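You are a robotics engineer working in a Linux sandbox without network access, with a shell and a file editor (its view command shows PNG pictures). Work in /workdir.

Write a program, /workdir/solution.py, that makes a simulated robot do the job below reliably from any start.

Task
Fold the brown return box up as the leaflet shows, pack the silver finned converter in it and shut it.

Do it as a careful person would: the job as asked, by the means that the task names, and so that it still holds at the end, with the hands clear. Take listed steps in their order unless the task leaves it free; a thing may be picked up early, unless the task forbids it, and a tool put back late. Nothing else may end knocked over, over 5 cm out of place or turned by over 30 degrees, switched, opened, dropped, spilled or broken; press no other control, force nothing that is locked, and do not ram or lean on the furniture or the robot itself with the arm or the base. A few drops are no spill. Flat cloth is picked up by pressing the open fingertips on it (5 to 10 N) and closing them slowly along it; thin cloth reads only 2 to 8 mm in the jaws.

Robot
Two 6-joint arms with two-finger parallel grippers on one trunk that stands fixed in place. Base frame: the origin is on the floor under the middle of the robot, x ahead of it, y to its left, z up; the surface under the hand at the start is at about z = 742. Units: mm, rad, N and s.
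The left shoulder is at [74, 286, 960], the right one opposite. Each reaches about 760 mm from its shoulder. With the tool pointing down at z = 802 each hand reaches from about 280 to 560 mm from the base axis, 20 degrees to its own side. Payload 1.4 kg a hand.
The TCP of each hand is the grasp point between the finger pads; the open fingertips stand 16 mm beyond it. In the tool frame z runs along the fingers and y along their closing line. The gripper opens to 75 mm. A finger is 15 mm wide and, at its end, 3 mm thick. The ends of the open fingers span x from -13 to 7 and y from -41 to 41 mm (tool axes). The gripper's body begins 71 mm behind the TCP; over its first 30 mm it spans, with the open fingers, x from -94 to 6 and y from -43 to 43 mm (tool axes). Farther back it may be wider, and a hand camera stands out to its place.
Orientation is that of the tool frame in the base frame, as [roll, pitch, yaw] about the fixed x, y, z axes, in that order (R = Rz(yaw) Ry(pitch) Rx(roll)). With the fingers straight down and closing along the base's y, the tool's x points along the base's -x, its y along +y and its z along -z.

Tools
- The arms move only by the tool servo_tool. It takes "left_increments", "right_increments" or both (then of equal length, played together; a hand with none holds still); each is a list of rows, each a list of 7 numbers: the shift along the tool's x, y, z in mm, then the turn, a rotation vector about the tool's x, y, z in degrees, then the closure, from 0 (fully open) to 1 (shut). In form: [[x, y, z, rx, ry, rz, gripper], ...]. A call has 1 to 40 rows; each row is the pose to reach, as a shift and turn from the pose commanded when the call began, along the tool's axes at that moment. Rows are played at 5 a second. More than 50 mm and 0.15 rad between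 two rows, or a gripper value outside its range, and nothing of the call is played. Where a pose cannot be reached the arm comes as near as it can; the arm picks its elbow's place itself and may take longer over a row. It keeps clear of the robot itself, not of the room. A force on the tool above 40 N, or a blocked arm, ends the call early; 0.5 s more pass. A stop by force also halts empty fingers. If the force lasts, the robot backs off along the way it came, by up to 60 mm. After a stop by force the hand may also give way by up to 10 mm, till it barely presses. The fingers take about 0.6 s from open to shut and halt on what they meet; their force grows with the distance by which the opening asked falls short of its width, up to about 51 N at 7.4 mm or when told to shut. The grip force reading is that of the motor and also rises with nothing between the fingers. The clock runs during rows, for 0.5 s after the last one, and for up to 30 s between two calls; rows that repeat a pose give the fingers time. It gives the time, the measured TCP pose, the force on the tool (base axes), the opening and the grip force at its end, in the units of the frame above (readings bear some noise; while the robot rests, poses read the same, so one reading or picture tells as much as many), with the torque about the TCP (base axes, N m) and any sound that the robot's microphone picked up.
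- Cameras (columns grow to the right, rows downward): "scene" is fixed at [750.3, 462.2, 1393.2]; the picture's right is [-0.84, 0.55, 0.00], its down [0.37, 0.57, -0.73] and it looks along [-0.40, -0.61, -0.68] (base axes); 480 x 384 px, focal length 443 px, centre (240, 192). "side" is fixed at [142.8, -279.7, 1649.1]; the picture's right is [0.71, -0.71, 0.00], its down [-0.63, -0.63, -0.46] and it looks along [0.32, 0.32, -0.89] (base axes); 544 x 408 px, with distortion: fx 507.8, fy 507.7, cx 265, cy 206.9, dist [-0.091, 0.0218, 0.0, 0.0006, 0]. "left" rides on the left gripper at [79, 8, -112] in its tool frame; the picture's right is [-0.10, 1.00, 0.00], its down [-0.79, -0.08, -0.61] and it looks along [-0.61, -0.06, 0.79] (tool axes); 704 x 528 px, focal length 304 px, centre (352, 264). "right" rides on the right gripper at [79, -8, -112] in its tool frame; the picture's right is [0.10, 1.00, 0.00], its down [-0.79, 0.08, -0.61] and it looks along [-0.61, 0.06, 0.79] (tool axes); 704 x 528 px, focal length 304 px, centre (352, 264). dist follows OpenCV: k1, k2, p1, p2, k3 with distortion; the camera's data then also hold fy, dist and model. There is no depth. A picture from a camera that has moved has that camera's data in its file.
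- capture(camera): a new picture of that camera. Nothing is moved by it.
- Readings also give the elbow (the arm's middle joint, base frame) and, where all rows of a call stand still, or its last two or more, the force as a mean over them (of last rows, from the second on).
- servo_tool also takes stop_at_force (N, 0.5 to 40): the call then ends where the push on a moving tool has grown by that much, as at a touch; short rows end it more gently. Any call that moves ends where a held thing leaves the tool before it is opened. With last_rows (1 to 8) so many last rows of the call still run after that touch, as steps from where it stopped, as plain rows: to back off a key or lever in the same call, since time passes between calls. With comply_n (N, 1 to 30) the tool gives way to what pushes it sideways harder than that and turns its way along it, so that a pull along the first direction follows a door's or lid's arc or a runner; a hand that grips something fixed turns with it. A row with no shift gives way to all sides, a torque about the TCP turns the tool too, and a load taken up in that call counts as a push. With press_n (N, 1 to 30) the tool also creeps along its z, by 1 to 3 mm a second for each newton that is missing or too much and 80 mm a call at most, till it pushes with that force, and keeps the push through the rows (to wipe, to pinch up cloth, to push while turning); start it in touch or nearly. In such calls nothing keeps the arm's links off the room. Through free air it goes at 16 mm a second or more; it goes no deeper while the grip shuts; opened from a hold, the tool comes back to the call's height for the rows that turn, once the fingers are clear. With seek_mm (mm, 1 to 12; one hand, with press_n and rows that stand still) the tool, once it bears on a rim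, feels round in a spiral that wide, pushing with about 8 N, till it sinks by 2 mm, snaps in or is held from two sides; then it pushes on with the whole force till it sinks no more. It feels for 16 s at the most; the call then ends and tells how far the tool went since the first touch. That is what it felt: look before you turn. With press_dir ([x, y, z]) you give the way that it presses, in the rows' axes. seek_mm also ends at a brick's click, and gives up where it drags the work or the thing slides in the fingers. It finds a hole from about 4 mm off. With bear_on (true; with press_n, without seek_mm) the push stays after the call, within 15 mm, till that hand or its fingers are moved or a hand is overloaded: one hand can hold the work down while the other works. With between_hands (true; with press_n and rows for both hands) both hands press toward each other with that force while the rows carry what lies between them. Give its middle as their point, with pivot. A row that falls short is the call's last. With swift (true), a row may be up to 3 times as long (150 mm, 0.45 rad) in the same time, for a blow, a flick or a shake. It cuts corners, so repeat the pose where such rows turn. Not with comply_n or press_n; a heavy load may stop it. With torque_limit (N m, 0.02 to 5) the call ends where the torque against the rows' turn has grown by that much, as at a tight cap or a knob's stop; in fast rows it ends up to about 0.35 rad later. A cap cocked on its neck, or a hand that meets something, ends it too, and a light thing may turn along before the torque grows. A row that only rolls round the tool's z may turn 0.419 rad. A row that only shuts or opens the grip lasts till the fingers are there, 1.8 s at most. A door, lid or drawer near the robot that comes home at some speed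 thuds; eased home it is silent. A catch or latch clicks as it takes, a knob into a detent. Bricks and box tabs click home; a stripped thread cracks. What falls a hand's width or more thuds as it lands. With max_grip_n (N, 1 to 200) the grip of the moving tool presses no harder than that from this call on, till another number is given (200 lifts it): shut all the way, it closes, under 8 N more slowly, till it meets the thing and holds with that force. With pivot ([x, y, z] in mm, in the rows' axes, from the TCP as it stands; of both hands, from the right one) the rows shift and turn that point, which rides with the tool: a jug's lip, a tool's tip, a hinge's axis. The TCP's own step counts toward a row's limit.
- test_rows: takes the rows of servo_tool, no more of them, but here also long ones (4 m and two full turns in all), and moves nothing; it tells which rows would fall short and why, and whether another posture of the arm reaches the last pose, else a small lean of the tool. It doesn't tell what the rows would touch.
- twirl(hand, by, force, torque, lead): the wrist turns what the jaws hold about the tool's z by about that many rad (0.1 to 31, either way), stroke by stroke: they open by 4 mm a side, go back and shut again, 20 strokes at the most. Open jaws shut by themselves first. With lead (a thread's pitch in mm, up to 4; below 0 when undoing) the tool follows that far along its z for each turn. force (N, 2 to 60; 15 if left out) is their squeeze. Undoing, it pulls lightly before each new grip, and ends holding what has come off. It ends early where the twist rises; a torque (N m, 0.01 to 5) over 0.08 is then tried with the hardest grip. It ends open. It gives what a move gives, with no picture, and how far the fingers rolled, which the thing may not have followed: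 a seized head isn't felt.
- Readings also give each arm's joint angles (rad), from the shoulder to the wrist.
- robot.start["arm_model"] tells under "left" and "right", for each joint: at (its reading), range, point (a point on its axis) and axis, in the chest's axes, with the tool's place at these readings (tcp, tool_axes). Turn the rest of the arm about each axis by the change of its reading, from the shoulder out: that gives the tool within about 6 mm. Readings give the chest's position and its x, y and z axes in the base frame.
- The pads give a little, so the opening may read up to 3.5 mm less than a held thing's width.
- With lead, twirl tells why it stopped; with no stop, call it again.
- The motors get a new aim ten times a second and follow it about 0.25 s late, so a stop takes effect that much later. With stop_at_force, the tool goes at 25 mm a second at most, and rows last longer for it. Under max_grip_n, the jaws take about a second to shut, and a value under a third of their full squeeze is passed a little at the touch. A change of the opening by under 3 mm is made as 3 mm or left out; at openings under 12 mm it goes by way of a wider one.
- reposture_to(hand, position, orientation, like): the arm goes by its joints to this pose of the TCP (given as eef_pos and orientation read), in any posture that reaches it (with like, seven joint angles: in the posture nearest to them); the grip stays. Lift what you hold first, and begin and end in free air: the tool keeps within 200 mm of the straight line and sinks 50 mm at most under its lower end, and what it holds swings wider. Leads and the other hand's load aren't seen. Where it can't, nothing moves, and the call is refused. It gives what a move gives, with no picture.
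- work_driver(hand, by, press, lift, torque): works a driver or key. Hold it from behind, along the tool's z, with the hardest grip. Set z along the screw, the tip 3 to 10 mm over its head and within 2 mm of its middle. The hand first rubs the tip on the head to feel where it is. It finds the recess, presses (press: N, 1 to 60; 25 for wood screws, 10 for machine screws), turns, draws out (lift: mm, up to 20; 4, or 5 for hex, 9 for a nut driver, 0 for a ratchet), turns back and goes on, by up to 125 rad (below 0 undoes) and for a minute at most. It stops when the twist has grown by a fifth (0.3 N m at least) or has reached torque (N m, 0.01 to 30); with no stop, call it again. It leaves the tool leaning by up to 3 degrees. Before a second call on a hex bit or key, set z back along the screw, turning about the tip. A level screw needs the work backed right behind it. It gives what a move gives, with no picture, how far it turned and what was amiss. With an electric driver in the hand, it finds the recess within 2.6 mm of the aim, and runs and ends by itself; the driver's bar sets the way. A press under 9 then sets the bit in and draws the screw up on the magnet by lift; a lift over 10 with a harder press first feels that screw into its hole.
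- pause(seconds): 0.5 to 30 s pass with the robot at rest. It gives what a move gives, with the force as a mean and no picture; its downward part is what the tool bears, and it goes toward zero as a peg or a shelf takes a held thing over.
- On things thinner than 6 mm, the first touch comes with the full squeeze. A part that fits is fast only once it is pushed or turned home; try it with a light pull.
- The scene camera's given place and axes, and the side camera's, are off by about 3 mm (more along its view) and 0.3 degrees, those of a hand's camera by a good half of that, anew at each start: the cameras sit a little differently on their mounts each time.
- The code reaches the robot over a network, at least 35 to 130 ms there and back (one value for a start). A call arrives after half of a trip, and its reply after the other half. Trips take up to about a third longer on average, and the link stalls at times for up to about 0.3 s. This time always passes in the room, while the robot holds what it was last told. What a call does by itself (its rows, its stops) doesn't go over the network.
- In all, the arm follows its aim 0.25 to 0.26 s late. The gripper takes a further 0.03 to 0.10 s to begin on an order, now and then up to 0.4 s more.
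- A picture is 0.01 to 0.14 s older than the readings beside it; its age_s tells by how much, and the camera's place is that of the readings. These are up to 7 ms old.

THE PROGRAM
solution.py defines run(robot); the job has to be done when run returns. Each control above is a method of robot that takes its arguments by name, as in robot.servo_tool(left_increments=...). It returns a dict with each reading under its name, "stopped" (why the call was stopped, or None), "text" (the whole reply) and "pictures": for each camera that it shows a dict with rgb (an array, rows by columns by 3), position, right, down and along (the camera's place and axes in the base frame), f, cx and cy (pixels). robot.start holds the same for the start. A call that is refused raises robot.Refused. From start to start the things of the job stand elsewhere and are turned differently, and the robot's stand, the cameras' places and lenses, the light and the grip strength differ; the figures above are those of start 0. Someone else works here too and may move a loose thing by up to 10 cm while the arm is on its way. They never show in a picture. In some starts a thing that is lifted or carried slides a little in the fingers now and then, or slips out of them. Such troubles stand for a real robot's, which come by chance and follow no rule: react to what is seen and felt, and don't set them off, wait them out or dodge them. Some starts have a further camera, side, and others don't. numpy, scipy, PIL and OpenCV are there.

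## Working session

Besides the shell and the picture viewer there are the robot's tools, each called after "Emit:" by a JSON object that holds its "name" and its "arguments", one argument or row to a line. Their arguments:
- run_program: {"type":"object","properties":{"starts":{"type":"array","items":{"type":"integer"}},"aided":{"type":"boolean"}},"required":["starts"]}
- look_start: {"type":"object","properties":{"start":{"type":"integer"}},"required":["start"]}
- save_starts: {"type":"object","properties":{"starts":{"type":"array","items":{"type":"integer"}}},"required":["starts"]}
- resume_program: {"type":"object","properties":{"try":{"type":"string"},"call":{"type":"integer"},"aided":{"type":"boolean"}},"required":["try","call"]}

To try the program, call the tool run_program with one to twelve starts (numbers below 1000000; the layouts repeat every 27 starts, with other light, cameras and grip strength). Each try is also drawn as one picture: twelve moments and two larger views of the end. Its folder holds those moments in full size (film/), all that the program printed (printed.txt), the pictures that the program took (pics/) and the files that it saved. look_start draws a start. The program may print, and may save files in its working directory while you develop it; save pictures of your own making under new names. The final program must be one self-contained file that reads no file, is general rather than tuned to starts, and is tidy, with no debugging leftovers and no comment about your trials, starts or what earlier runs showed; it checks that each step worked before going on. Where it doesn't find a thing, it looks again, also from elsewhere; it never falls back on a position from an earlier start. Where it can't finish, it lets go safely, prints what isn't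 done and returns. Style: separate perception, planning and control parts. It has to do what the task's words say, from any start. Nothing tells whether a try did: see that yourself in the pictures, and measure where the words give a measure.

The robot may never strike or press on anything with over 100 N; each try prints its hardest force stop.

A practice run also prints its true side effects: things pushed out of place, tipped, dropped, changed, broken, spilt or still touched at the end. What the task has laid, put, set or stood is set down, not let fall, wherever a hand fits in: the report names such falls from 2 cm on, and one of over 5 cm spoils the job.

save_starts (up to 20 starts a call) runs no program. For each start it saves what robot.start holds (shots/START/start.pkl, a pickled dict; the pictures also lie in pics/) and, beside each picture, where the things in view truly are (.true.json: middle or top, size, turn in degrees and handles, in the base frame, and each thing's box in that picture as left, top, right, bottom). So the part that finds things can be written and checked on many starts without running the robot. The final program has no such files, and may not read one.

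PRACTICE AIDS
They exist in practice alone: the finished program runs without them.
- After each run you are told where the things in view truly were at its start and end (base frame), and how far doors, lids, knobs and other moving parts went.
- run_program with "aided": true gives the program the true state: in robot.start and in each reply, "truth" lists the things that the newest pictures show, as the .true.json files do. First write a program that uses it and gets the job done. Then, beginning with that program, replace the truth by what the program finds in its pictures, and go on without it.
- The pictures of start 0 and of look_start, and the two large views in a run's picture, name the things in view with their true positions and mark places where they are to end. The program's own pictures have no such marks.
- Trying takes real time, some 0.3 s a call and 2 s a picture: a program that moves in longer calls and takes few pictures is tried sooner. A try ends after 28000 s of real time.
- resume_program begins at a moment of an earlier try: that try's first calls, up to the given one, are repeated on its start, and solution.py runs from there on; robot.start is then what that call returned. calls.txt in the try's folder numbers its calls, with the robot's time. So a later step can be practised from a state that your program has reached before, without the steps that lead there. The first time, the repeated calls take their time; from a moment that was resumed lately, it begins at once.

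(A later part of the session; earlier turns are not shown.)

Emit:
{"name": "run_program", "arguments": {
  "starts": [56,57,58,59,61,64,65,67],
  "aided": true
}}

```text
start 56: the program crashed; ended at 75 s after 14 calls; force stops 0; side effects: none; picture: runs/072_start56/film.png
truly, at the start (base frame, mm): brown return box middle [390.0, 116.0, 741.0], turned -76.0 degrees; silver finned converter middle [457.0, -97.0, 752.0], turned 22.0 degrees; brown return box inside top [391.0, 117.0, 743.0], turned -76.0 degrees; grey finger guard middle [330.0, -435.0, 746.0], turned -92.0 degrees; white dust filter middle [330.0, -335.0, 747.0], turned -87.0 degrees; blue charger middle [455.0, -385.0, 795.0], turned -90.0 degrees; brown return box left front ear middle [298.0, 196.0, 741.0], turned to -0.0 degrees (shut 90.0, open 0.0); brown return box left side middle [365.0, 214.0, 741.0], turned to 0.0 degrees (shut 90.0, open 0.0); brown return box left back ear middle [430.0, 230.0, 741.0], turned to 0.0 degrees (shut 90.0, open 0.0); new fan middle [445.0, -559.0, 754.0], turned -86.0 degrees; brown return box front wall middle [324.0, 99.0, 741.0], turned to -0.0 degrees (shut 90.0, open 0.0); brown return box wall top middle [302.0, 94.0, 741.0], turned to -0.0 degrees (shut 90.0, open 0.0); burnt fan middle [329.0, -229.0, 754.0], turned -96.0 degrees; brown return box inner wall middle [281.0, 88.0, 741.0], turned to 0.0 degrees (shut 90.0, open 0.0); brown return box back wall middle [456.0, 133.0, 741.0], turned to 0.0 degrees (shut 90.0, open 0.0); brown return box left lid wing middle [497.0, 237.0, 741.0], turned to 0.0 degrees (shut 90.0, open 0.0)
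truly, at the end (base frame, mm): brown return box middle [390.0, 116.0, 741.0], turned -76.0 degrees; silver finned converter middle [457.0, -97.0, 752.0], turned 22.0 degrees; brown return box inside top [391.0, 117.0, 743.0], turned -76.0 degrees; burnt fan middle [329.0, -229.0, 754.0], turned -96.0 degrees; brown return box left side middle [365.0, 214.0, 741.0], turned to 0.0 degrees (shut 90.0, open 0.0); brown return box left back ear middle [430.0, 230.0, 741.0], turned to 0.0 degrees (shut 90.0, open 0.0); tray middle [460.0, -210.0, 754.0], turned -90.0 degrees; brown return box left front ear middle [298.0, 196.0, 741.0], turned to -0.0 degrees (shut 90.0, open 0.0); brown return box right front ear middle [348.0, 2.0, 741.0], turned to -0.0 degrees (shut 90.0, open 0.0); brown return box left lid wing middle [497.0, 237.0, 741.0], turned to 0.0 degrees (shut 90.0, open 0.0); black test lead middle [444.0, 424.0, 744.0]; brown return box right side middle [415.0, 19.0, 741.0], turned to 0.0 degrees (shut 90.0, open 0.0); white dust filter middle [330.0, -335.0, 747.0], turned -87.0 degrees; brown return box back wall middle [456.0, 133.0, 741.0], turned to 0.0 degrees (shut 90.0, open 0.0); brown return box front wall middle [324.0, 99.0, 741.0], turned to -0.0 degrees (shut 90.0, open 0.0); brown return box wall top middle [302.0, 94.0, 741.0], turned to -0.0 degrees (shut 90.0, open 0.0)
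truly, parts that move: brown return box left front ear turns from 90 (shut) to 0 (open) degrees: -0 at the start, -0 to -0 on the way, -0 at the end; brown return box left side turns from 90 (shut) to 0 (open) degrees: 0 at the start, 0 to 0 on the way, 0 at the end; brown return box left back ear turns from 90 (shut) to 0 (open) degrees: 0 at the start, 0 to 0 on the way, 0 at the end; brown return box front wall turns from 90 (shut) to 0 (open) degrees: -0 at the start, -0 to -0 on the way, -0 at the end; brown return box wall top turns from 90 (shut) to 0 (open) degrees: -0 at the start, -0 to -0 on the way, -0 at the end; brown return box inner wall turns from 90 (shut) to 0 (open) degrees: 0 at the start, 0 to 0 on the way, 0 at the end; brown return box back wall turns from 90 (shut) to 0 (open) degrees: 0 at the start, 0 to 0 on the way, 0 at the end; brown return box left lid wing turns from 90 (shut) to 0 (open) degrees: 0 at the start, 0 to 0 on the way, 0 at the end
Traceback (most recent call last):
  File "solution.py", line 2126, in run
    job.rig.adrift.update(HANDS); job.holds.clear(); job.expect(AT); job.watched = tuple(AT); job.look()
                                                                                              ~~~~~~~~^^
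  File "solution.py", line 2087, in look
    try: views = Job.look(s)
                 ~~~~~~~~^^^
  File "solution.py", line 1708, in look
    raise Trouble("the box is not to be seen")
<run_path>.Trouble: the box is not to be seen

start 57: the program crashed; ended at 75 s after 14 calls; force stops 0; side effects: none; picture: runs/072_start57/film.png
truly, at the start (base frame, mm): brown return box middle [421.0, 76.0, 741.0], turned -100.0 degrees; silver finned converter middle [432.0, -93.0, 752.0], turned -166.0 degrees; brown return box inside top [423.0, 76.0, 743.0], turned -100.0 degrees; brown return box right front ear middle [336.0, -11.0, 741.0], turned to -0.0 degrees (shut 90.0, open 0.0); brown return box right side middle [404.0, -23.0, 741.0], turned to 0.0 degrees (shut 90.0, open 0.0); burnt fan middle [279.0, -229.0, 754.0], turned -96.0 degrees; brown return box inner wall middle [310.0, 96.0, 741.0], turned to 0.0 degrees (shut 90.0, open 0.0); brown return box wall top middle [332.0, 92.0, 741.0], turned to -0.0 degrees (shut 90.0, open 0.0); brown return box left front ear middle [370.0, 187.0, 741.0], turned to -0.0 degrees (shut 90.0, open 0.0); brown return box front wall middle [354.0, 88.0, 741.0], turned to -0.0 degrees (shut 90.0, open 0.0); tray middle [410.0, -210.0, 754.0], turned -90.0 degrees; brown return box right back ear middle [471.0, -34.0, 741.0], turned to 0.0 degrees (shut 90.0, open 0.0); brown return box left side middle [438.0, 176.0, 741.0], turned to 0.0 degrees (shut 90.0, open 0.0); brown return box right lid wing middle [537.0, -35.0, 741.0], turned to 0.0 degrees (shut 90.0, open 0.0); brown return box back wall middle [489.0, 65.0, 741.0], turned to 0.0 degrees (shut 90.0, open 0.0); brown return box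 left back ear middle [505.0, 164.0, 741.0], turned to 0.0 degrees (shut 90.0, open 0.0)
truly, at the end (base frame, mm): brown return box middle [421.0, 76.0, 741.0], turned -100.0 degrees; silver finned converter middle [432.0, -93.0, 752.0], turned -166.0 degrees; brown return box inside top [423.0, 76.0, 743.0], turned -100.0 degrees; tray middle [410.0, -210.0, 754.0], turned -90.0 degrees; burnt fan middle [279.0, -229.0, 754.0], turned -96.0 degrees; brown return box left front ear middle [370.0, 187.0, 741.0], turned to -0.0 degrees (shut 90.0, open 0.0); brown return box right side middle [404.0, -23.0, 741.0], turned to 0.0 degrees (shut 90.0, open 0.0); brown return box right front ear middle [336.0, -11.0, 741.0], turned to -0.0 degrees (shut 90.0, open 0.0); brown return box left side middle [438.0, 176.0, 741.0], turned to 0.0 degrees (shut 90.0, open 0.0); black test lead middle [394.0, 424.0, 744.0]; brown return box right back ear middle [471.0, -34.0, 741.0], turned to 0.0 degrees (shut 90.0, open 0.0); brown return box left back ear middle [505.0, 164.0, 741.0], turned to 0.0 degrees (shut 90.0, open 0.0); brown return box wall top middle [332.0, 92.0, 741.0], turned to -0.0 degrees (shut 90.0, open 0.0); brown return box inner wall middle [310.0, 96.0, 741.0], turned to 0.0 degrees (shut 90.0, open 0.0); white dust filter middle [280.0, -335.0, 747.0], turned -87.0 degrees; brown return box front wall middle [354.0, 88.0, 741.0], turned to -0.0 degrees (shut 90.0, open 0.0)
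truly, parts that move: brown return box right front ear turns from 90 (shut) to 0 (open) degrees: -0 at the start, -0 to -0 on the way, -0 at the end; brown return box right side turns from 90 (shut) to 0 (open) degrees: 0 at the start, 0 to 0 on the way, 0 at the end; brown return box inner wall turns from 90 (shut) to 0 (open) degrees: 0 at the start, 0 to 0 on the way, 0 at the end; brown return box wall top turns from 90 (shut) to 0 (open) degrees: -0 at the start, -0 to -0 on the way, -0 at the end; brown return box left front ear turns from 90 (shut) to 0 (open) degrees: -0 at the start, -0 to -0 on the way, -0 at the end; brown return box front wall turns from 90 (shut) to 0 (open) degrees: -0 at the start, -0 to -0 on the way, -0 at the end; brown return box right back ear turns from 90 (shut) to 0 (open) degrees: 0 at the start, 0 to 0 on the way, 0 at the end; brown return box left side turns from 90 (shut) to 0 (open) degrees: 0 at the start, 0 to 0 on the way, 0 at the end
Traceback (most recent call last):
  File "solution.py", line 2126, in run
    job.rig.adrift.update(HANDS); job.holds.clear(); job.expect(AT); job.watched = tuple(AT); job.look()
                                                                                              ~~~~~~~~^^
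  File "solution.py", line 2087, in look
    try: views = Job.look(s)
                 ~~~~~~~~^^^
  File "solution.py", line 1708, in look
    raise Trouble("the box is not to be seen")
<run_path>.Trouble: the box is not to be seen

start 58: the program crashed; ended at 74 s after 14 calls; force stops 0; side effects: none; picture: runs/072_start58/film.png
truly, at the start (base frame, mm): brown return box middle [384.0, 168.0, 741.0], turned -67.0 degrees; silver finned converter middle [461.0, -16.0, 752.0], turned 141.0 degrees; brown return box inside top [385.0, 169.0, 743.0], turned -67.0 degrees; blue charger middle [355.0, -335.0, 795.0], turned -90.0 degrees; brown return box left side middle [345.0, 261.0, 741.0], turned to 0.0 degrees (shut 90.0, open 0.0); grey finger guard middle [230.0, -385.0, 746.0], turned -92.0 degrees; brown return box left front ear middle [281.0, 235.0, 741.0], turned to -0.0 degrees (shut 90.0, open 0.0); new fan middle [345.0, -509.0, 754.0], turned -86.0 degrees; brown return box left back ear middle [407.0, 287.0, 741.0], turned to 0.0 degrees (shut 90.0, open 0.0); brown return box front wall middle [321.0, 142.0, 741.0], turned to -0.0 degrees (shut 90.0, open 0.0); brown return box wall top middle [300.0, 134.0, 741.0], turned to -0.0 degrees (shut 90.0, open 0.0); brown return box back wall middle [447.0, 195.0, 741.0], turned to 0.0 degrees (shut 90.0, open 0.0); white dust filter middle [230.0, -285.0, 747.0], turned -87.0 degrees; brown return box inner wall middle [280.0, 125.0, 741.0], turned to 0.0 degrees (shut 90.0, open 0.0); brown return box left lid wing middle [472.0, 303.0, 741.0], turned to 0.0 degrees (shut 90.0, open 0.0); brown return box lid middle [505.0, 219.0, 741.0], turned to 0.0 degrees (shut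 90.0, open 0.0)
truly, at the end (base frame, mm): brown return box middle [384.0, 168.0, 741.0], turned -67.0 degrees; silver finned converter middle [461.0, -16.0, 752.0], turned 141.0 degrees; brown return box inside top [385.0, 169.0, 743.0], turned -67.0 degrees; tray middle [360.0, -160.0, 754.0], turned -90.0 degrees; brown return box left side middle [345.0, 261.0, 741.0], turned to 0.0 degrees (shut 90.0, open 0.0); brown return box left back ear middle [407.0, 287.0, 741.0], turned to 0.0 degrees (shut 90.0, open 0.0); brown return box left front ear middle [281.0, 235.0, 741.0], turned to -0.0 degrees (shut 90.0, open 0.0); burnt fan middle [229.0, -179.0, 754.0], turned -96.0 degrees; brown return box left lid wing middle [472.0, 303.0, 741.0], turned to 0.0 degrees (shut 90.0, open 0.0); brown return box back wall middle [447.0, 195.0, 741.0], turned to 0.0 degrees (shut 90.0, open 0.0); blue charger middle [355.0, -335.0, 795.0], turned -90.0 degrees; brown return box front wall middle [321.0, 142.0, 741.0], turned to -0.0 degrees (shut 90.0, open 0.0); brown return box wall top middle [300.0, 134.0, 741.0], turned to -0.0 degrees (shut 90.0, open 0.0); brown return box lid middle [505.0, 219.0, 741.0], turned to 0.0 degrees (shut 90.0, open 0.0); white dust filter middle [230.0, -285.0, 747.0], turned -87.0 degrees; brown return box inner wall middle [280.0, 125.0, 741.0], turned to 0.0 degrees (shut 90.0, open 0.0)
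truly, parts that move: brown return box left side turns from 90 (shut) to 0 (open) degrees: 0 at the start, 0 to 0 on the way, 0 at the end; brown return box left front ear turns from 90 (shut) to 0 (open) degrees: -0 at the start, -0 to -0 on the way, -0 at the end; brown return box left back ear turns from 90 (shut) to 0 (open) degrees: 0 at the start, 0 to 0 on the way, 0 at the end; brown return box front wall turns from 90 (shut) to 0 (open) degrees: -0 at the start, -0 to -0 on the way, -0 at the end; brown return box wall top turns from 90 (shut) to 0 (open) degrees: -0 at the start, -0 to -0 on the way, -0 at the end; brown return box back wall turns from 90 (shut) to 0 (open) degrees: 0 at the start, 0 to 0 on the way, 0 at the end; brown return box inner wall turns from 90 (shut) to 0 (open) degrees: 0 at the start, 0 to 0 on the way, 0 at the end; brown return box left lid wing turns from 90 (shut) to 0 (open) degrees: 0 at the start, 0 to 0 on the way, 0 at the end
Traceback (most recent call last):
  File "solution.py", line 2126, in run
    job.rig.adrift.update(HANDS); job.holds.clear(); job.expect(AT); job.watched = tuple(AT); job.look()
                                                                                              ~~~~~~~~^^
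  File "solution.py", line 2087, in look
    try: views = Job.look(s)
                 ~~~~~~~~^^^
  File "solution.py", line 1708, in look
    raise Trouble("the box is not to be seen")
<run_path>.Trouble: the box is not to be seen

start 59: the program ran to its end; ended at 273 s after 60 calls; force stops 0; side effects: pk box is still touched; picture: runs/072_start59/film.png
truly, at the start (base frame, mm): brown return box middle [381.0, 97.0, 741.0], turned -81.0 degrees; silver finned converter middle [534.0, -86.0, 752.0], turned -122.0 degrees; brown return box inside top [383.0, 97.0, 743.0], turned -81.0 degrees; brown return box left side middle [365.0, 196.0, 741.0], turned to 0.0 degrees (shut 90.0, open 0.0); brown return box left front ear middle [296.0, 185.0, 741.0], turned to 0.0 degrees (shut 90.0, open 0.0); brown return box left back ear middle [431.0, 207.0, 741.0], turned to 0.0 degrees (shut 90.0, open 0.0); brown return box front wall middle [314.0, 86.0, 741.0], turned to -0.0 degrees (shut 90.0, open 0.0); brown return box wall top middle [292.0, 82.0, 741.0], turned to -0.0 degrees (shut 90.0, open 0.0); grey finger guard middle [329.0, -435.0, 746.0], turned -92.0 degrees; brown return box inner wall middle [270.0, 78.0, 741.0], turned to -0.0 degrees (shut 90.0, open 0.0); brown return box back wall middle [448.0, 108.0, 741.0], turned to 0.0 degrees (shut 90.0, open 0.0); brown return box left lid wing middle [498.0, 208.0, 741.0], turned to 0.0 degrees (shut 90.0, open 0.0); white dust filter middle [329.0, -335.0, 747.0], turned -87.0 degrees; brown return box lid middle [511.0, 119.0, 741.0], turned to 0.0 degrees (shut 90.0, open 0.0); blue charger middle [454.0, -385.0, 795.0], turned -90.0 degrees; black test lead middle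 [445.0, 423.0, 744.0]
truly, at the end (base frame, mm): brown return box middle [380.0, 97.0, 741.0], turned -81.0 degrees; silver finned converter middle [534.0, -86.0, 752.0], turned -122.0 degrees; brown return box inside top [382.0, 98.0, 743.0], turned -81.0 degrees; brown return box front wall middle [313.0, 86.0, 742.0], turned to 0.0 degrees (shut 90.0, open 0.0); brown return box wall top middle [291.0, 82.0, 742.0], turned to -0.0 degrees (shut 90.0, open 0.0); brown return box back wall middle [448.0, 109.0, 741.0], turned to 0.0 degrees (shut 90.0, open 0.0); brown return box left side middle [364.0, 197.0, 742.0], turned to 0.0 degrees (shut 90.0, open 0.0); brown return box inner wall middle [269.0, 79.0, 742.0], turned to -0.0 degrees (shut 90.0, open 0.0); brown return box left front ear middle [296.0, 185.0, 742.0], turned to 0.0 degrees (shut 90.0, open 0.0); brown return box left back ear middle [430.0, 207.0, 742.0], turned to 0.0 degrees (shut 90.0, open 0.0); brown return box right side middle [397.0, -2.0, 742.0], turned to 0.0 degrees (shut 90.0, open 0.0); brown return box right front ear middle [329.0, -13.0, 742.0], turned to 0.0 degrees (shut 90.0, open 0.0); brown return box right back ear middle [463.0, 10.0, 742.0], turned to 0.0 degrees (shut 90.0, open 0.0); brown return box lid middle [510.0, 119.0, 742.0], turned to -0.0 degrees (shut 90.0, open 0.0); brown return box left lid wing middle [497.0, 208.0, 741.0], turned to 0.0 degrees (shut 90.0, open 0.0); brown return box right lid wing middle [527.0, 30.0, 742.0], turned to -0.0 degrees (shut 90.0, open 0.0)
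truly, parts that move: brown return box left side turns from 90 (shut) to 0 (open) degrees: 0 at the start, 0 to 0.1 on the way, 0 at the end; brown return box left front ear turns from 90 (shut) to 0 (open) degrees: 0 at the start, 0 to 0 on the way, 0 at the end; brown return box left back ear turns from 90 (shut) to 0 (open) degrees: 0 at the start, 0 to 0.1 on the way, 0 at the end; brown return box front wall turns from 90 (shut) to 0 (open) degrees: -0 at the start, -0 to -0 on the way, 0 at the end; brown return box wall top turns from 90 (shut) to 0 (open) degrees: -0 at the start, -0 to -0 on the way, -0 at the end; brown return box inner wall turns from 90 (shut) to 0 (open) degrees: -0 at the start, -0 to -0 on the way, -0 at the end; brown return box back wall turns from 90 (shut) to 0 (open) degrees: 0 at the start, 0 to 0 on the way, 0 at the end; brown return box left lid wing turns from 90 (shut) to 0 (open) degrees: 0 at the start, 0 to 0 on the way, 0 at the end
Trying to roll the inner wall in and lock its tabs: the right hand cannot reach there.
Drawing back the left hand: the left hand cannot reach there.
Drawing back the left hand: the left hand cannot reach there.
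Drawing back the left hand: the left hand cannot reach there.
Trying to roll the inner wall in and lock its tabs: the right hand cannot reach there.
Drawing back the left hand: the left hand cannot reach there.
Drawing back the left hand: the left hand cannot reach there.
Drawing back the left hand: the left hand cannot reach there.
Trying to roll the inner wall in and lock its tabs: the right hand cannot reach there.
Drawing back the left hand: the left hand cannot reach there.
Drawing back the left hand: the left hand cannot reach there.
Drawing back the left hand: the left hand cannot reach there.
Trying to roll the inner wall in and lock its tabs: the right hand cannot reach there.
Drawing back the left hand: the left hand cannot reach there.
Drawing back the left hand: the left hand cannot reach there.
Drawing back the left hand: the left hand cannot reach there.
Trying to roll the inner wall in and lock its tabs: the right hand cannot reach there.
Drawing back the left hand: the left hand cannot reach there.
Drawing back the left hand: the left hand cannot reach there.
Drawing back the left hand: the left hand cannot reach there.
== 12 roll the inner wall in and lock its tabs: FAILED, attempts 4, call 346, t 251
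Drawing back the left hand: the left hand cannot reach there.
Drawing back the left hand: the left hand cannot reach there.
Drawing back the left hand: the left hand cannot reach there.

start 61: the program ran to its end; ended at 99 s after 53 calls; force stops 0; side effects: pk box is still touched; picture: runs/072_start61/film.png
truly, at the start (base frame, mm): brown return box middle [313.0, 53.0, 741.0], turned -84.0 degrees; silver finned converter middle [287.0, -128.0, 752.0], turned 45.0 degrees; brown return box inside top [315.0, 53.0, 743.0], turned -84.0 degrees; burnt fan middle [279.0, -280.0, 754.0], turned -96.0 degrees; brown return box right front ear middle [255.0, -55.0, 741.0], turned to 0.0 degrees (shut 90.0, open 0.0); brown return box right side middle [324.0, -47.0, 741.0], turned to 0.0 degrees (shut 90.0, open 0.0); brown return box left front ear middle [233.0, 145.0, 741.0], turned to 0.0 degrees (shut 90.0, open 0.0); brown return box front wall middle [245.0, 45.0, 741.0], turned to -0.0 degrees (shut 90.0, open 0.0); brown return box left side middle [302.0, 153.0, 741.0], turned to 0.0 degrees (shut 90.0, open 0.0); brown return box wall top middle [223.0, 43.0, 741.0], turned to -0.0 degrees (shut 90.0, open 0.0); brown return box inner wall middle [201.0, 40.0, 741.0], turned to -0.0 degrees (shut 90.0, open 0.0); brown return box right back ear middle [391.0, -39.0, 741.0], turned to 0.0 degrees (shut 90.0, open 0.0); tray middle [410.0, -260.0, 754.0], turned -90.0 degrees; brown return box left back ear middle [369.0, 160.0, 741.0], turned to 0.0 degrees (shut 90.0, open 0.0); brown return box back wall middle [381.0, 60.0, 741.0], turned to 0.0 degrees (shut 90.0, open 0.0); brown return box right lid wing middle [456.0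, -22.0, 741.0], turned to 0.0 degrees (shut 90.0, open 0.0)
truly, at the end (base frame, mm): brown return box middle [313.0, 52.0, 741.0], turned -84.0 degrees; silver finned converter middle [287.0, -128.0, 752.0], turned 45.0 degrees; brown return box inside top [315.0, 53.0, 743.0], turned -84.0 degrees; brown return box back wall middle [381.0, 60.0, 742.0], turned to 0.2 degrees (shut 90.0, open 0.0); brown return box left back ear middle [369.0, 160.0, 742.0], turned to 0.2 degrees (shut 90.0, open 0.0); brown return box left side middle [302.0, 152.0, 742.0], turned to 0.2 degrees (shut 90.0, open 0.0); brown return box lid middle [444.0, 67.0, 742.0], turned to -0.0 degrees (shut 90.0, open 0.0); brown return box front wall middle [245.0, 45.0, 742.0], turned to -0.0 degrees (shut 90.0, open 0.0); brown return box left lid wing middle [436.0, 157.0, 742.0], turned to -0.0 degrees (shut 90.0, open 0.0); brown return box right back ear middle [392.0, -40.0, 742.0], turned to 0.2 degrees (shut 90.0, open 0.0); brown return box right side middle [325.0, -48.0, 742.0], turned to 0.1 degrees (shut 90.0, open 0.0); brown return box wall top middle [223.0, 42.0, 742.0], turned to -0.0 degrees (shut 90.0, open 0.0); brown return box left front ear middle [233.0, 144.0, 742.0], turned to -0.0 degrees (shut 90.0, open 0.0); brown return box right lid wing middle [456.0, -22.0, 742.0], turned to -0.0 degrees (shut 90.0, open 0.0); brown return box inner wall middle [201.0, 40.0, 741.0], turned to -0.0 degrees (shut 90.0, open 0.0); brown return box lid flap middle [502.0, 74.0, 742.0], turned to -0.0 degrees (shut 90.0, open 0.0)
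truly, parts that move: brown return box right front ear turns from 90 (shut) to 0 (open) degrees: 0 at the start, 0 to 0 on the way, 0 at the end; brown return box right side turns from 90 (shut) to 0 (open) degrees: 0 at the start, 0 to 0.1 on the way, 0.1 at the end; brown return box left front ear turns from 90 (shut) to 0 (open) degrees: 0 at the start, 0 to 0 on the way, -0 at the end; brown return box front wall turns from 90 (shut) to 0 (open) degrees: -0 at the start, -0 to -0 on the way, -0 at the end; brown return box left side turns from 90 (shut) to 0 (open) degrees: 0 at the start, 0 to 0.2 on the way, 0.2 at the end; brown return box wall top turns from 90 (shut) to 0 (open) degrees: -0 at the start, -0 to -0 on the way, -0 at the end; brown return box inner wall turns from 90 (shut) to 0 (open) degrees: -0 at the start, -0 to -0 on the way, -0 at the end; brown return box right back ear turns from 90 (shut) to 0 (open) degrees: 0 at the start, 0 to 0.2 on the way, 0.2 at the end
Trying to roll the inner wall in and lock its tabs: the right hand cannot reach there.
Drawing back the left hand: the left hand cannot reach there.
Drawing back the left hand: the left hand cannot reach there.
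Drawing back the left hand: the left hand cannot reach there.
Trying to roll the inner wall in and lock its tabs: the right hand cannot reach there.
Drawing back the left hand: the left hand cannot reach there.
Drawing back the left hand: the left hand cannot reach there.
Drawing back the left hand: the left hand cannot reach there.
Trying to roll the inner wall in and lock its tabs: the right hand cannot reach there.
Drawing back the left hand: the left hand cannot reach there.
Drawing back the left hand: the left hand cannot reach there.
Drawing back the left hand: the left hand cannot reach there.
Trying to roll the inner wall in and lock its tabs: the right hand cannot reach there.
Drawing back the left hand: the left hand cannot reach there.
Drawing back the left hand: the left hand cannot reach there.
Drawing back the left hand: the left hand cannot reach there.
Trying to roll the inner wall in and lock its tabs: the right hand cannot reach there.
Drawing back the left hand: the left hand cannot reach there.
Drawing back the left hand: the left hand cannot reach there.
Drawing back the left hand: the left hand cannot reach there.
== 12 roll the inner wall in and lock its tabs: FAILED, attempts 4, call 339, t 90
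Drawing back the left hand: the left hand cannot reach there.
Drawing back the left hand: the left hand cannot reach there.
Drawing back the left hand: the left hand cannot reach there.

start 64: the program ran to its end; ended at 166 s after 55 calls; force stops 0; side effects: pk box is still touched; picture: runs/072_start64/film.png
truly, at the start (base frame, mm): brown return box middle [323.0, 94.0, 741.0], turned -99.0 degrees; silver finned converter middle [451.0, -68.0, 752.0], turned -3.0 degrees; brown return box inside top [324.0, 94.0, 743.0], turned -99.0 degrees; brown return box left front ear middle [271.0, 204.0, 741.0], turned to -0.0 degrees (shut 90.0, open 0.0); burnt fan middle [229.0, -229.0, 754.0], turned -96.0 degrees; brown return box left side middle [339.0, 193.0, 741.0], turned to 0.0 degrees (shut 90.0, open 0.0); brown return box front wall middle [255.0, 105.0, 741.0], turned to -0.0 degrees (shut 90.0, open 0.0); brown return box wall top middle [233.0, 109.0, 741.0], turned to -0.0 degrees (shut 90.0, open 0.0); brown return box right side middle [306.0, -5.0, 741.0], turned to 0.0 degrees (shut 90.0, open 0.0); brown return box right front ear middle [238.0, 6.0, 741.0], turned to -0.0 degrees (shut 90.0, open 0.0); brown return box inner wall middle [211.0, 113.0, 741.0], turned to 0.0 degrees (shut 90.0, open 0.0); tray middle [360.0, -210.0, 754.0], turned -90.0 degrees; brown return box left back ear middle [406.0, 182.0, 741.0], turned to 0.0 degrees (shut 90.0, open 0.0); brown return box right back ear middle [373.0, -16.0, 741.0], turned to 0.0 degrees (shut 90.0, open 0.0); brown return box back wall middle [390.0, 83.0, 741.0], turned to 0.0 degrees (shut 90.0, open 0.0); brown return box right lid wing middle [440.0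, -17.0, 741.0], turned to 0.0 degrees (shut 90.0, open 0.0)
truly, at the end (base frame, mm): brown return box middle [321.0, 95.0, 741.0], turned -99.0 degrees; silver finned converter middle [451.0, -68.0, 752.0], turned -3.0 degrees; brown return box inside top [323.0, 94.0, 743.0], turned -99.0 degrees; brown return box back wall middle [389.0, 84.0, 742.0], turned to 0.0 degrees (shut 90.0, open 0.0); brown return box left side middle [338.0, 194.0, 742.0], turned to 0.1 degrees (shut 90.0, open 0.0); brown return box left back ear middle [404.0, 183.0, 742.0], turned to 0.1 degrees (shut 90.0, open 0.0); brown return box front wall middle [254.0, 106.0, 742.0], turned to -0.0 degrees (shut 90.0, open 0.0); brown return box left front ear middle [269.0, 205.0, 742.0], turned to -0.0 degrees (shut 90.0, open 0.0); brown return box wall top middle [232.0, 110.0, 742.0], turned to -0.0 degrees (shut 90.0, open 0.0); brown return box lid middle [451.0, 73.0, 742.0], turned to -0.0 degrees (shut 90.0, open 0.0); brown return box left lid wing middle [468.0, 162.0, 742.0], turned to -0.0 degrees (shut 90.0, open 0.0); brown return box inner wall middle [210.0, 113.0, 742.0], turned to -0.0 degrees (shut 90.0, open 0.0); brown return box right side middle [305.0, -5.0, 742.0], turned to 0.1 degrees (shut 90.0, open 0.0); brown return box right back ear middle [372.0, -15.0, 742.0], turned to 0.1 degrees (shut 90.0, open 0.0); brown return box right front ear middle [237.0, 7.0, 742.0], turned to -0.0 degrees (shut 90.0, open 0.0); brown return box right lid wing middle [438.0, -16.0, 742.0], turned to -0.0 degrees (shut 90.0, open 0.0)
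truly, parts that move: brown return box left front ear turns from 90 (shut) to 0 (open) degrees: -0 at the start, -0 to -0 on the way, -0 at the end; brown return box left side turns from 90 (shut) to 0 (open) degrees: 0 at the start, 0 to 0.1 on the way, 0.1 at the end; brown return box front wall turns from 90 (shut) to 0 (open) degrees: -0 at the start, -0 to -0 on the way, -0 at the end; brown return box wall top turns from 90 (shut) to 0 (open) degrees: -0 at the start, -0 to -0 on the way, -0 at the end; brown return box right side turns from 90 (shut) to 0 (open) degrees: 0 at the start, 0 to 0.1 on the way, 0.1 at the end; brown return box right front ear turns from 90 (shut) to 0 (open) degrees: -0 at the start, -0 to -0 on the way, -0 at the end; brown return box inner wall turns from 90 (shut) to 0 (open) degrees: 0 at the start, 0 to 0 on the way, -0 at the end; brown return box left back ear turns from 90 (shut) to 0 (open) degrees: 0 at the start, 0 to 0.1 on the way, 0.1 at the end
Trying to roll the inner wall in and lock its tabs: the right hand cannot reach there.
Drawing back the left hand: the left hand cannot reach there.
Drawing back the left hand: the left hand cannot reach there.
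Drawing back the left hand: the left hand cannot reach there.
Trying to roll the inner wall in and lock its tabs: the right hand cannot reach there.
Drawing back the left hand: the left hand cannot reach there.
Drawing back the left hand: the left hand cannot reach there.
Drawing back the left hand: the left hand cannot reach there.
Trying to roll the inner wall in and lock its tabs: the right hand cannot reach there.
Drawing back the left hand: the left hand cannot reach there.
Drawing back the left hand: the left hand cannot reach there.
Drawing back the left hand: the left hand cannot reach there.
Trying to roll the inner wall in and lock its tabs: the right hand cannot reach there.
Drawing back the left hand: the left hand cannot reach there.
Drawing back the left hand: the left hand cannot reach there.
Drawing back the left hand: the left hand cannot reach there.
Trying to roll the inner wall in and lock its tabs: the right hand cannot reach there.
Drawing back the left hand: the left hand cannot reach there.
Drawing back the left hand: the left hand cannot reach there.
Drawing back the left hand: the left hand cannot reach there.
== 12 roll the inner wall in and lock its tabs: FAILED, attempts 4, call 341, t 151
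Drawing back the left hand: the left hand cannot reach there.
Drawing back the left hand: the left hand cannot reach there.
Drawing back the left hand: the left hand cannot reach there.

start 65: the program crashed; ended at 75 s after 14 calls; force stops 0; side effects: none; picture: runs/072_start65/film.png
truly, at the start (base frame, mm): brown return box middle [426.0, 80.0, 741.0], turned -92.0 degrees; silver finned converter middle [500.0, -125.0, 752.0], turned 75.0 degrees; brown return box inside top [428.0, 80.0, 743.0], turned -92.0 degrees; brown return box left front ear middle [360.0, 183.0, 741.0], turned to -0.0 degrees (shut 90.0, open 0.0); brown return box left side middle [429.0, 181.0, 741.0], turned to 0.0 degrees (shut 90.0, open 0.0); brown return box front wall middle [358.0, 83.0, 741.0], turned to -0.0 degrees (shut 90.0, open 0.0); brown return box wall top middle [335.0, 84.0, 741.0], turned to -0.0 degrees (shut 90.0, open 0.0); brown return box inner wall middle [313.0, 84.0, 741.0], turned to 0.0 degrees (shut 90.0, open 0.0); grey finger guard middle [279.0, -485.0, 746.0], turned -92.0 degrees; brown return box left back ear middle [497.0, 178.0, 741.0], turned to 0.0 degrees (shut 90.0, open 0.0); white dust filter middle [279.0, -385.0, 747.0], turned -87.0 degrees; blue charger middle [404.0, -435.0, 795.0], turned -90.0 degrees; brown return box back wall middle [494.0, 78.0, 741.0], turned to 0.0 degrees (shut 90.0, open 0.0); brown return box right front ear middle [353.0, -18.0, 741.0], turned to -0.0 degrees (shut 90.0, open 0.0); black test lead middle [395.0, 373.0, 744.0]; brown return box right side middle [422.0, -20.0, 741.0], turned to 0.0 degrees (shut 90.0, open 0.0)
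truly, at the end (base frame, mm): brown return box middle [426.0, 80.0, 741.0], turned -92.0 degrees; silver finned converter middle [500.0, -125.0, 752.0], turned 75.0 degrees; brown return box inside top [428.0, 80.0, 743.0], turned -92.0 degrees; black test lead middle [395.0, 373.0, 744.0]; brown return box left front ear middle [360.0, 183.0, 741.0], turned to -0.0 degrees (shut 90.0, open 0.0); tray middle [410.0, -260.0, 754.0], turned -90.0 degrees; burnt fan middle [279.0, -280.0, 754.0], turned -96.0 degrees; brown return box left side middle [429.0, 181.0, 741.0], turned to 0.0 degrees (shut 90.0, open 0.0); brown return box right front ear middle [353.0, -18.0, 741.0], turned to -0.0 degrees (shut 90.0, open 0.0); brown return box right side middle [422.0, -20.0, 741.0], turned to 0.0 degrees (shut 90.0, open 0.0); brown return box left back ear middle [497.0, 178.0, 741.0], turned to 0.0 degrees (shut 90.0, open 0.0); brown return box right back ear middle [490.0, -22.0, 741.0], turned to 0.0 degrees (shut 90.0, open 0.0); brown return box front wall middle [358.0, 83.0, 741.0], turned to -0.0 degrees (shut 90.0, open 0.0); brown return box wall top middle [335.0, 84.0, 741.0], turned to -0.0 degrees (shut 90.0, open 0.0); brown return box inner wall middle [313.0, 84.0, 741.0], turned to 0.0 degrees (shut 90.0, open 0.0); black banana plug middle [371.0, 522.0, 748.0], turned -88.0 degrees
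truly, parts that move: brown return box left front ear turns from 90 (shut) to 0 (open) degrees: -0 at the start, -0 to -0 on the way, -0 at the end; brown return box left side turns from 90 (shut) to 0 (open) degrees: 0 at the start, 0 to 0 on the way, 0 at the end; brown return box front wall turns from 90 (shut) to 0 (open) degrees: -0 at the start, -0 to -0 on the way, -0 at the end; brown return box wall top turns from 90 (shut) to 0 (open) degrees: -0 at the start, -0 to -0 on the way, -0 at the end; brown return box inner wall turns from 90 (shut) to 0 (open) degrees: 0 at the start, 0 to 0 on the way, 0 at the end; brown return box left back ear turns from 90 (shut) to 0 (open) degrees: 0 at the start, 0 to 0 on the way, 0 at the end; brown return box back wall turns from 90 (shut) to 0 (open) degrees: 0 at the start, 0 to 0 on the way, 0 at the end; brown return box right front ear turns from 90 (shut) to 0 (open) degrees: -0 at the start, -0 to -0 on the way, -0 at the end
Traceback (most recent call last):
  File "solution.py", line 2126, in run
    job.rig.adrift.update(HANDS); job.holds.clear(); job.expect(AT); job.watched = tuple(AT); job.look()
                                                                                              ~~~~~~~~^^
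  File "solution.py", line 2087, in look
    try: views = Job.look(s)
                 ~~~~~~~~^^^
  File "solution.py", line 1708, in look
    raise Trouble("the box is not to be seen")
<run_path>.Trouble: the box is not to be seen

start 67: the program crashed; ended at 75 s after 14 calls; force stops 0; side effects: none; picture: runs/072_start67/film.png
truly, at the start (base frame, mm): brown return box middle [301.0, 135.0, 741.0], turned -104.0 degrees; silver finned converter middle [371.0, -82.0, 752.0], turned 122.0 degrees; brown return box inside top [303.0, 135.0, 743.0], turned -104.0 degrees; blue charger middle [354.0, -385.0, 795.0], turned -90.0 degrees; brown return box left back ear middle [391.0, 217.0, 741.0], turned to 0.0 degrees (shut 90.0, open 0.0); brown return box left side middle [325.0, 233.0, 741.0], turned to 0.0 degrees (shut 90.0, open 0.0); new fan middle [345.0, -560.0, 754.0], turned -86.0 degrees; brown return box left lid wing middle [452.0, 191.0, 741.0], turned to 0.0 degrees (shut 90.0, open 0.0); brown return box left front ear middle [258.0, 249.0, 741.0], turned to -0.0 degrees (shut 90.0, open 0.0); brown return box back wall middle [368.0, 119.0, 741.0], turned to 0.0 degrees (shut 90.0, open 0.0); grey finger guard middle [229.0, -435.0, 746.0], turned -92.0 degrees; brown return box lid middle [429.0, 104.0, 741.0], turned to 0.0 degrees (shut 90.0, open 0.0); brown return box front wall middle [235.0, 151.0, 741.0], turned to -0.0 degrees (shut 90.0, open 0.0); brown return box wall top middle [213.0, 156.0, 741.0], turned to -0.0 degrees (shut 90.0, open 0.0); white dust filter middle [229.0, -335.0, 747.0], turned -87.0 degrees; black test lead middle [345.0, 423.0, 744.0]
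truly, at the end (base frame, mm): brown return box middle [301.0, 135.0, 741.0], turned -104.0 degrees; silver finned converter middle [371.0, -82.0, 752.0], turned 122.0 degrees; brown return box inside top [303.0, 135.0, 743.0], turned -104.0 degrees; tray middle [360.0, -210.0, 754.0], turned -90.0 degrees; brown return box left side middle [325.0, 233.0, 741.0], turned to 0.0 degrees (shut 90.0, open 0.0); brown return box left back ear middle [391.0, 217.0, 741.0], turned to 0.0 degrees (shut 90.0, open 0.0); brown return box left front ear middle [258.0, 249.0, 741.0], turned to -0.0 degrees (shut 90.0, open 0.0); burnt fan middle [229.0, -230.0, 754.0], turned -96.0 degrees; brown return box left lid wing middle [452.0, 191.0, 741.0], turned to 0.0 degrees (shut 90.0, open 0.0); black test lead middle [345.0, 423.0, 744.0]; brown return box back wall middle [368.0, 119.0, 741.0], turned to 0.0 degrees (shut 90.0, open 0.0); brown return box right back ear middle [343.0, 22.0, 741.0], turned to 0.0 degrees (shut 90.0, open 0.0); brown return box right lid wing middle [410.0, 16.0, 741.0], turned to 0.0 degrees (shut 90.0, open 0.0); brown return box front wall middle [235.0, 151.0, 741.0], turned to -0.0 degrees (shut 90.0, open 0.0); brown return box wall top middle [213.0, 156.0, 741.0], turned to -0.0 degrees (shut 90.0, open 0.0); brown return box lid middle [429.0, 104.0, 741.0], turned to 0.0 degrees (shut 90.0, open 0.0)
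truly, parts that move: brown return box left back ear turns from 90 (shut) to 0 (open) degrees: 0 at the start, 0 to 0 on the way, 0 at the end; brown return box left side turns from 90 (shut) to 0 (open) degrees: 0 at the start, 0 to 0 on the way, 0 at the end; brown return box left lid wing turns from 90 (shut) to 0 (open) degrees: 0 at the start, 0 to 0 on the way, 0 at the end; brown return box left front ear turns from 90 (shut) to 0 (open) degrees: -0 at the start, -0 to -0 on the way, -0 at the end; brown return box back wall turns from 90 (shut) to 0 (open) degrees: 0 at the start, 0 to 0 on the way, 0 at the end; brown return box lid turns from 90 (shut) to 0 (open) degrees: 0 at the start, 0 to 0 on the way, 0 at the end; brown return box front wall turns from 90 (shut) to 0 (open) degrees: -0 at the start, -0 to -0 on the way, -0 at the end; brown return box wall top turns from 90 (shut) to 0 (open) degrees: -0 at the start, -0 to -0 on the way, -0 at the end
Traceback (most recent call last):
  File "solution.py", line 2126, in run
    job.rig.adrift.update(HANDS); job.holds.clear(); job.expect(AT); job.watched = tuple(AT); job.look()
                                                                                              ~~~~~~~~^^
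  File "solution.py", line 2087, in look
    try: views = Job.look(s)
                 ~~~~~~~~^^^
  File "solution.py", line 1708, in look
    raise Trouble("the box is not to be seen")
<run_path>.Trouble: the box is not to be seen
```

```bash
cd /workdir; ls -la --time-style=full-iso runs/07[12]*/log.txt | cut -c24-
```

```text
t 2863 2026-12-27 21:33:11.788662394 +0000 runs/071_start79/log.txt
t  457 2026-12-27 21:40:21.424643099 +0000 runs/072_start56/log.txt
t  457 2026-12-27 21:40:51.680641740 +0000 runs/072_start57/log.txt
t  457 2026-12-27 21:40:46.312641982 +0000 runs/072_start58/log.txt
t 3619 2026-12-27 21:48:24.068621424 +0000 runs/072_start59/log.txt
t 3283 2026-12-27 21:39:40.048644957 +0000 runs/072_start61/log.txt
t 3297 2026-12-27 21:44:11.416632771 +0000 runs/072_start64/log.txt
t  457 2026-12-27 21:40:58.344641441 +0000 runs/072_start65/log.txt
t  457 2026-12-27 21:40:47.416641932 +0000 runs/072_start67/log.txt
```

```bash
cd /workdir; head -12 runs/071_start79/log.txt | cut -c1-200; head -52 runs/071_start79/trace.txt | sed -E 's/ (lbe|rbe)-?[0-9]+//g; s/ o\[[^]]*\]//' | cut -c1-170 | tail -n 46
```

```text
  look 0 (call 296) [384.5, 55.2, 92.4] misfit 0.01 err [-7.9, 0.1, -0.1] fw 55/54 wt 56/52 iw 49/56 
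   call 297 right joints allow a turn about the tool's z of: [1.571, -2.618]
   call 298 left joints allow a turn about the tool's z of: [2.618, -1.745]
  look 1 (call 299) [384.8, 58.3, 92.4] misfit 0.02 err [-7.6, 3.1, -0.2] ls 80/75 rs 72/77 lbe -44/-44 rbe -47/-67 fw 51/54 wt 56/52 iw 49/56 
   call 300 left joints allow a turn about the tool's z of: [2.443, -1.745]
   call 301 left joints allow a turn about the tool's z of: [2.443, -1.745]
  look 2 (call 302) [384.5, 60.1, 92.7] misfit 0.01 err [-7.3, 3.9, 0.3] ls 80/81 rs 84/83 lbe -43/-44 rbe -70/-68 fw 51/54 wt 58/52 iw 49/56 
   call 303 right joints allow a turn about the tool's z of: [1.222, -2.793]
   call 304 right joints allow a turn about the tool's z of: [1.222, -2.793]
   call 305 right joints allow a turn about the tool's z of: [1.396, -2.793]
   call 306 right joints allow a turn about the tool's z of: [1.396, -2.618]
  look 3 (call 314) [385.3, 58.3, 92.7] misfit 0.01 err [-6.5, 2.1, 0.3] ls 82/81 rs 84/83 lbe -43/-43 rbe -69/-68 fw 0/14 wt 27/16 iw 44/? 
303 r aim (-16 12 90) is (-15 11 92) open 0.0 F[-1.3 -1.3 0.3] | [391.8, 56.2, 92.4] ls81 rs83 lfe85 rfe84 fw54 wt52 iw56
304 r aim (-16 12 38) is (-16 11 44) open 0.0 F[0.0 0.9 1.2] | [391.8, 56.2, 92.4] ls81 rs83 lfe85 rfe84 fw54 wt52 iw56
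305 r aim (-80 12 31) is (-96 16 30) open 0.0 F[-3.6 -1.9 0.4] | [391.8, 56.2, 92.4] ls81 rs83 lfe85 rfe84 fw9 wt30 iw39
306 r aim (-93 12 31) is (-121 18 26) open 0.0 F[-1.7 1.2 -0.2] | [391.8, 56.2, 92.4] ls81 rs83 lfe85 rfe84 wt14 iw25
307 r aim (-72 7 34) is (-115 20 34) open 0.0 F[-6.0 -6.0 1.3] | [391.8, 56.2, 92.4] ls81 rs83 lfe85 rfe84 wt19 iw34
308 r aim (-72 2 26) is (-121 18 20) open 0.0 F[-2.1 -2.2 1.5] | [391.8, 56.2, 92.4] ls81 rs83 lfe85 rfe84 wt3 iw28
309 r aim (-73 1 29) is (-119 15 20) open 0.0 F[2.9 2.6 -0.5] | [391.8, 56.2, 92.4] ls81 rs83 lfe85 rfe84 wt3 iw28
310 r aim (-82 2 23) is (-118 14 10) open 0.0 F[6.0 3.9 0.8] | [391.8, 56.2, 92.4] ls81 rs83 lfe85 rfe84 iw15
311 r aim (-83 2 28) is (-119 14 8) open 0.0 F[0.5 0.6 1.3] | [391.8, 56.2, 92.4] ls81 rs83 lfe85 rfe84 iw11
312 r aim (-55 12 90) is (-57 13 87) open 0.0 F[-1.9 -2.5 -0.3] | [391.8, 56.2, 92.4] ls81 rs83 lfe85 rfe84 fw14 wt16 iw30
313 r aim (-163 43 165) is (-161 43 163) open 0.0 F[2.0 0.6 0.5] | [391.8, 56.2, 92.4] ls81 rs83 lfe85 rfe84 fw14 wt16
315 r aim (-132 12 68) is (-131 11 71) open 42.4 F[0.5 0.7 0.6] | [391.8, 56.2, 92.4] ls81 rs83 lfe85 rfe84 fw14 wt16 iw30
316 r aim (-36 12 57) is (-41 13 53) open 42.4 F[-1.7 -2.8 0.8] | [391.8, 56.2, 92.4] ls81 rs83 lfe85 rfe84 fw56 wt46 iw55
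317 r aim (-25 12 53) is (-32 14 47) open 42.4 F[-2.1 -2.5 1.6] | [391.8, 56.2, 92.4] ls81 rs83 lfe88 rfe84 fw58 wt52 iw61
318 r aim (-20 11 58) is (-31 13 45) open 42.6 F[4.6 -0.3 -1.2] | [391.8, 56.2, 92.4] ls81 rs83 lfe85 rfe84 fw52 wt28 iw42
319 r aim (-10 9 61) is (-30 14 40) open 42.6 F[-2.5 -4.5 -0.1] | [391.8, 56.2, 92.4] ls81 rs83 lfe85 rfe84 fw51 wt28 iw42
320 r aim (-2 8 68) is (-25 14 43) open 42.6 F[2.6 -2.1 -1.3] | [391.8, 56.2, 92.4] ls81 rs83 lfe85 rfe84 fw60 wt28 iw42
321 r aim (4 6 69) is (-27 14 35) open 42.5 F[-2.0 -2.1 -0.2] | [391.8, 56.2, 92.4] ls81 rs83 lfe85 rfe84 fw54 wt28 iw42
322 r aim (5 6 71) is (-27 15 35) open 42.6 F[-2.4 -4.1 0.1] | [391.8, 56.2, 92.4] ls81 rs83 lfe85 rfe84 fw55 wt28 iw42
323 r aim (6 6 64) is (-33 15 24) open 39.6 F[-5.1 -4.9 -0.2] | [391.8, 56.2, 92.4] ls81 rs83 lfe85 rfe84 fw48 wt28 iw42
324 r aim (7 6 63) is (-33 15 24) open 39.8 F[-2.3 -2.9 0.1] | [391.8, 56.2, 92.4] ls81 rs83 lfe85 rfe84 fw48 wt28 iw42
325 r aim (6 6 55) is (-42 18 20) open 36.9 F[-3.1 -3.7 0.7] | [391.8, 56.2, 92.4] ls81 rs83 lfe85 rfe84 fw46 wt28 iw42
326 r aim (9 5 51) is (-42 18 19) open 36.9 F[-3.6 -4.0 1.1] | [391.8, 56.2, 92.4] ls81 rs83 lfe85 rfe84 fw45 wt28 iw42
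327 r aim (-52 12 6) is (-81 17 10) open 29.8 F[-1.7 -7.3 8.3] | [391.8, 56.2, 92.4] ls81 rs83 lfe85 rfe84 fw39 wt38 iw42
328 r aim (-62 17 18) is (-62 17 18) open 14.0 F[1.6 0.3 0.3] | [391.4, 56.0, 92.8] ls81 rs83 lfe85 rfe84 fw62 wt28 iw26
329 l aim (34 12 5) is (37 10 1) open 0.0 F[-1.6 -3.6 29.4] | [391.4, 56.0, 92.8] ls81 rs83 lfe85 rfe84 fw63 wt27 iw26
330 r aim (-51 12 7) is (-67 17 18) open 13.7 F[1.1 0.0 3.2] | [391.4, 56.2, 92.6] ls81 rs83 lfe85 rfe84 fw63 wt27 iw26
331 r aim (-46 12 16) is (-57 21 21) open 13.3 F[-6.6 -7.5 -1.7] | [391.4, 56.2, 92.6] ls81 rs83 lfe85 rfe86 fw70 wt19 iw25
332 r aim (-46 12 18) is (-49 20 24) open 2.3 F[-4.7 -2.9 -0.9] | [391.6, 56.2, 92.6] ls81 rs83 lfe90 rfe90 fw90 wt-2 iw7
333 r aim (-46 12 18) is (-48 20 23) open 2.3 F[-1.9 -0.8 2.4] | [391.6, 56.2, 92.6] ls81 rs83 lfe90 rfe90 fw90 wt-2 iw7
334 r aim (-46 12 18) is (-50 18 20) open 24.6 F[1.0 0.2 0.3] | [391.6, 56.2, 92.6] ls81 rs83 lfe85 rfe86 fw71 wt17 iw26
335 r aim (-46 4 105) is (-47 8 99) open 24.4 F[8.7 5.6 0.3] | [391.6, 57.0, 92.8] ls81 rs83 lfe85 rfe85 fw46 wt23 iw31
336 l aim (34 12 5) is (35 11 4) open 0.0 F[-3.3 0.0 2.6] | [391.6, 57.0, 92.8] ls81 rs83 lfe85 rfe85 fw45 wt23 iw31
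337 l aim (34 12 5) is (37 10 4) open 0.0 F[-3.2 -0.3 4.6] | [391.6, 57.0, 92.8] ls81 rs83 lfe85 rfe85 fw45 wt23 iw31
338 l aim (65 12 105) is (69 15 93) open 0.0 F[3.1 0.4 -2.2] | [388.8, 61.0, 92.9] ls74 rs77 lfe85 rfe85 fw45 wt23 iw31
339 N  F | [388.8, 61.0, 92.9] ls74 rs77 lfe85 rfe85 fw45 wt23 iw31
340 r aim (-163 43 165) is (-163 44 164) open 0.0 F[3.0 1.2 -0.2] | [388.8, 61.0, 92.9] ls74 rs77 lfe85 rfe85 fw45 iw31
341 N  F | [388.8, 61.0, 92.9] ls74 rs77 lfe85 rfe85 fw45 iw31
342 l aim (166 27 165) is (165 30 163) open 0.0 F[-0.2 -0.9 -0.9] | [388.7, 61.0, 92.9] lfe85 rfe85 fw45 wt23 iw31
345 l aim (34 12 72) is (35 6 75) open 0.0 F[-0.8 0.0 -0.4] | [388.8, 61.0, 92.9] ls74 rs77 lfe85 rfe85 fw45 wt23 iw31
347 l aim (34 12 16) is (33 9 17) open 0.0 F[-1.2 0.1 1.2] | [388.8, 61.0, 92.9] ls74 rs77 lfe85 rfe85 fw45 wt23 iw31
348 l aim (34 12 5) is (35 10 3) open 0.0 F[-0.7 -0.7 27.0] | [388.4, 62.0, 92.8] ls81 rs83 lfe85 rfe85 fw45 wt23 iw31
350 r aim (-110 12 105) is (-109 12 108) open 42.0 F[0.1 -0.2 -1.4] | [388.4, 62.0, 92.8] ls81 rs83 lfe85 rfe85 fw45 wt23 iw31
351 r aim (-42 12 63) is (-45 12 60) open 42.0 F[-1.4 -2.1 0.2] | [388.4, 62.0, 92.8] ls81 rs83 lfe85 rfe85 fw67 wt34 iw41
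352 r aim (-29 12 59) is (-33 12 54) open 42.0 F[-1.8 -1.5 0.9] | [388.4, 62.0, 92.8] ls81 rs83 lfe86 rfe87 fw75 wt40 iw46
353 r aim (-26 12 63) is (-30 13 56) open 42.0 F[-1.6 -2.3 0.8] | [388.4, 62.0, 92.8] ls81 rs83 lfe86 rfe87 fw74 wt40 iw46
```

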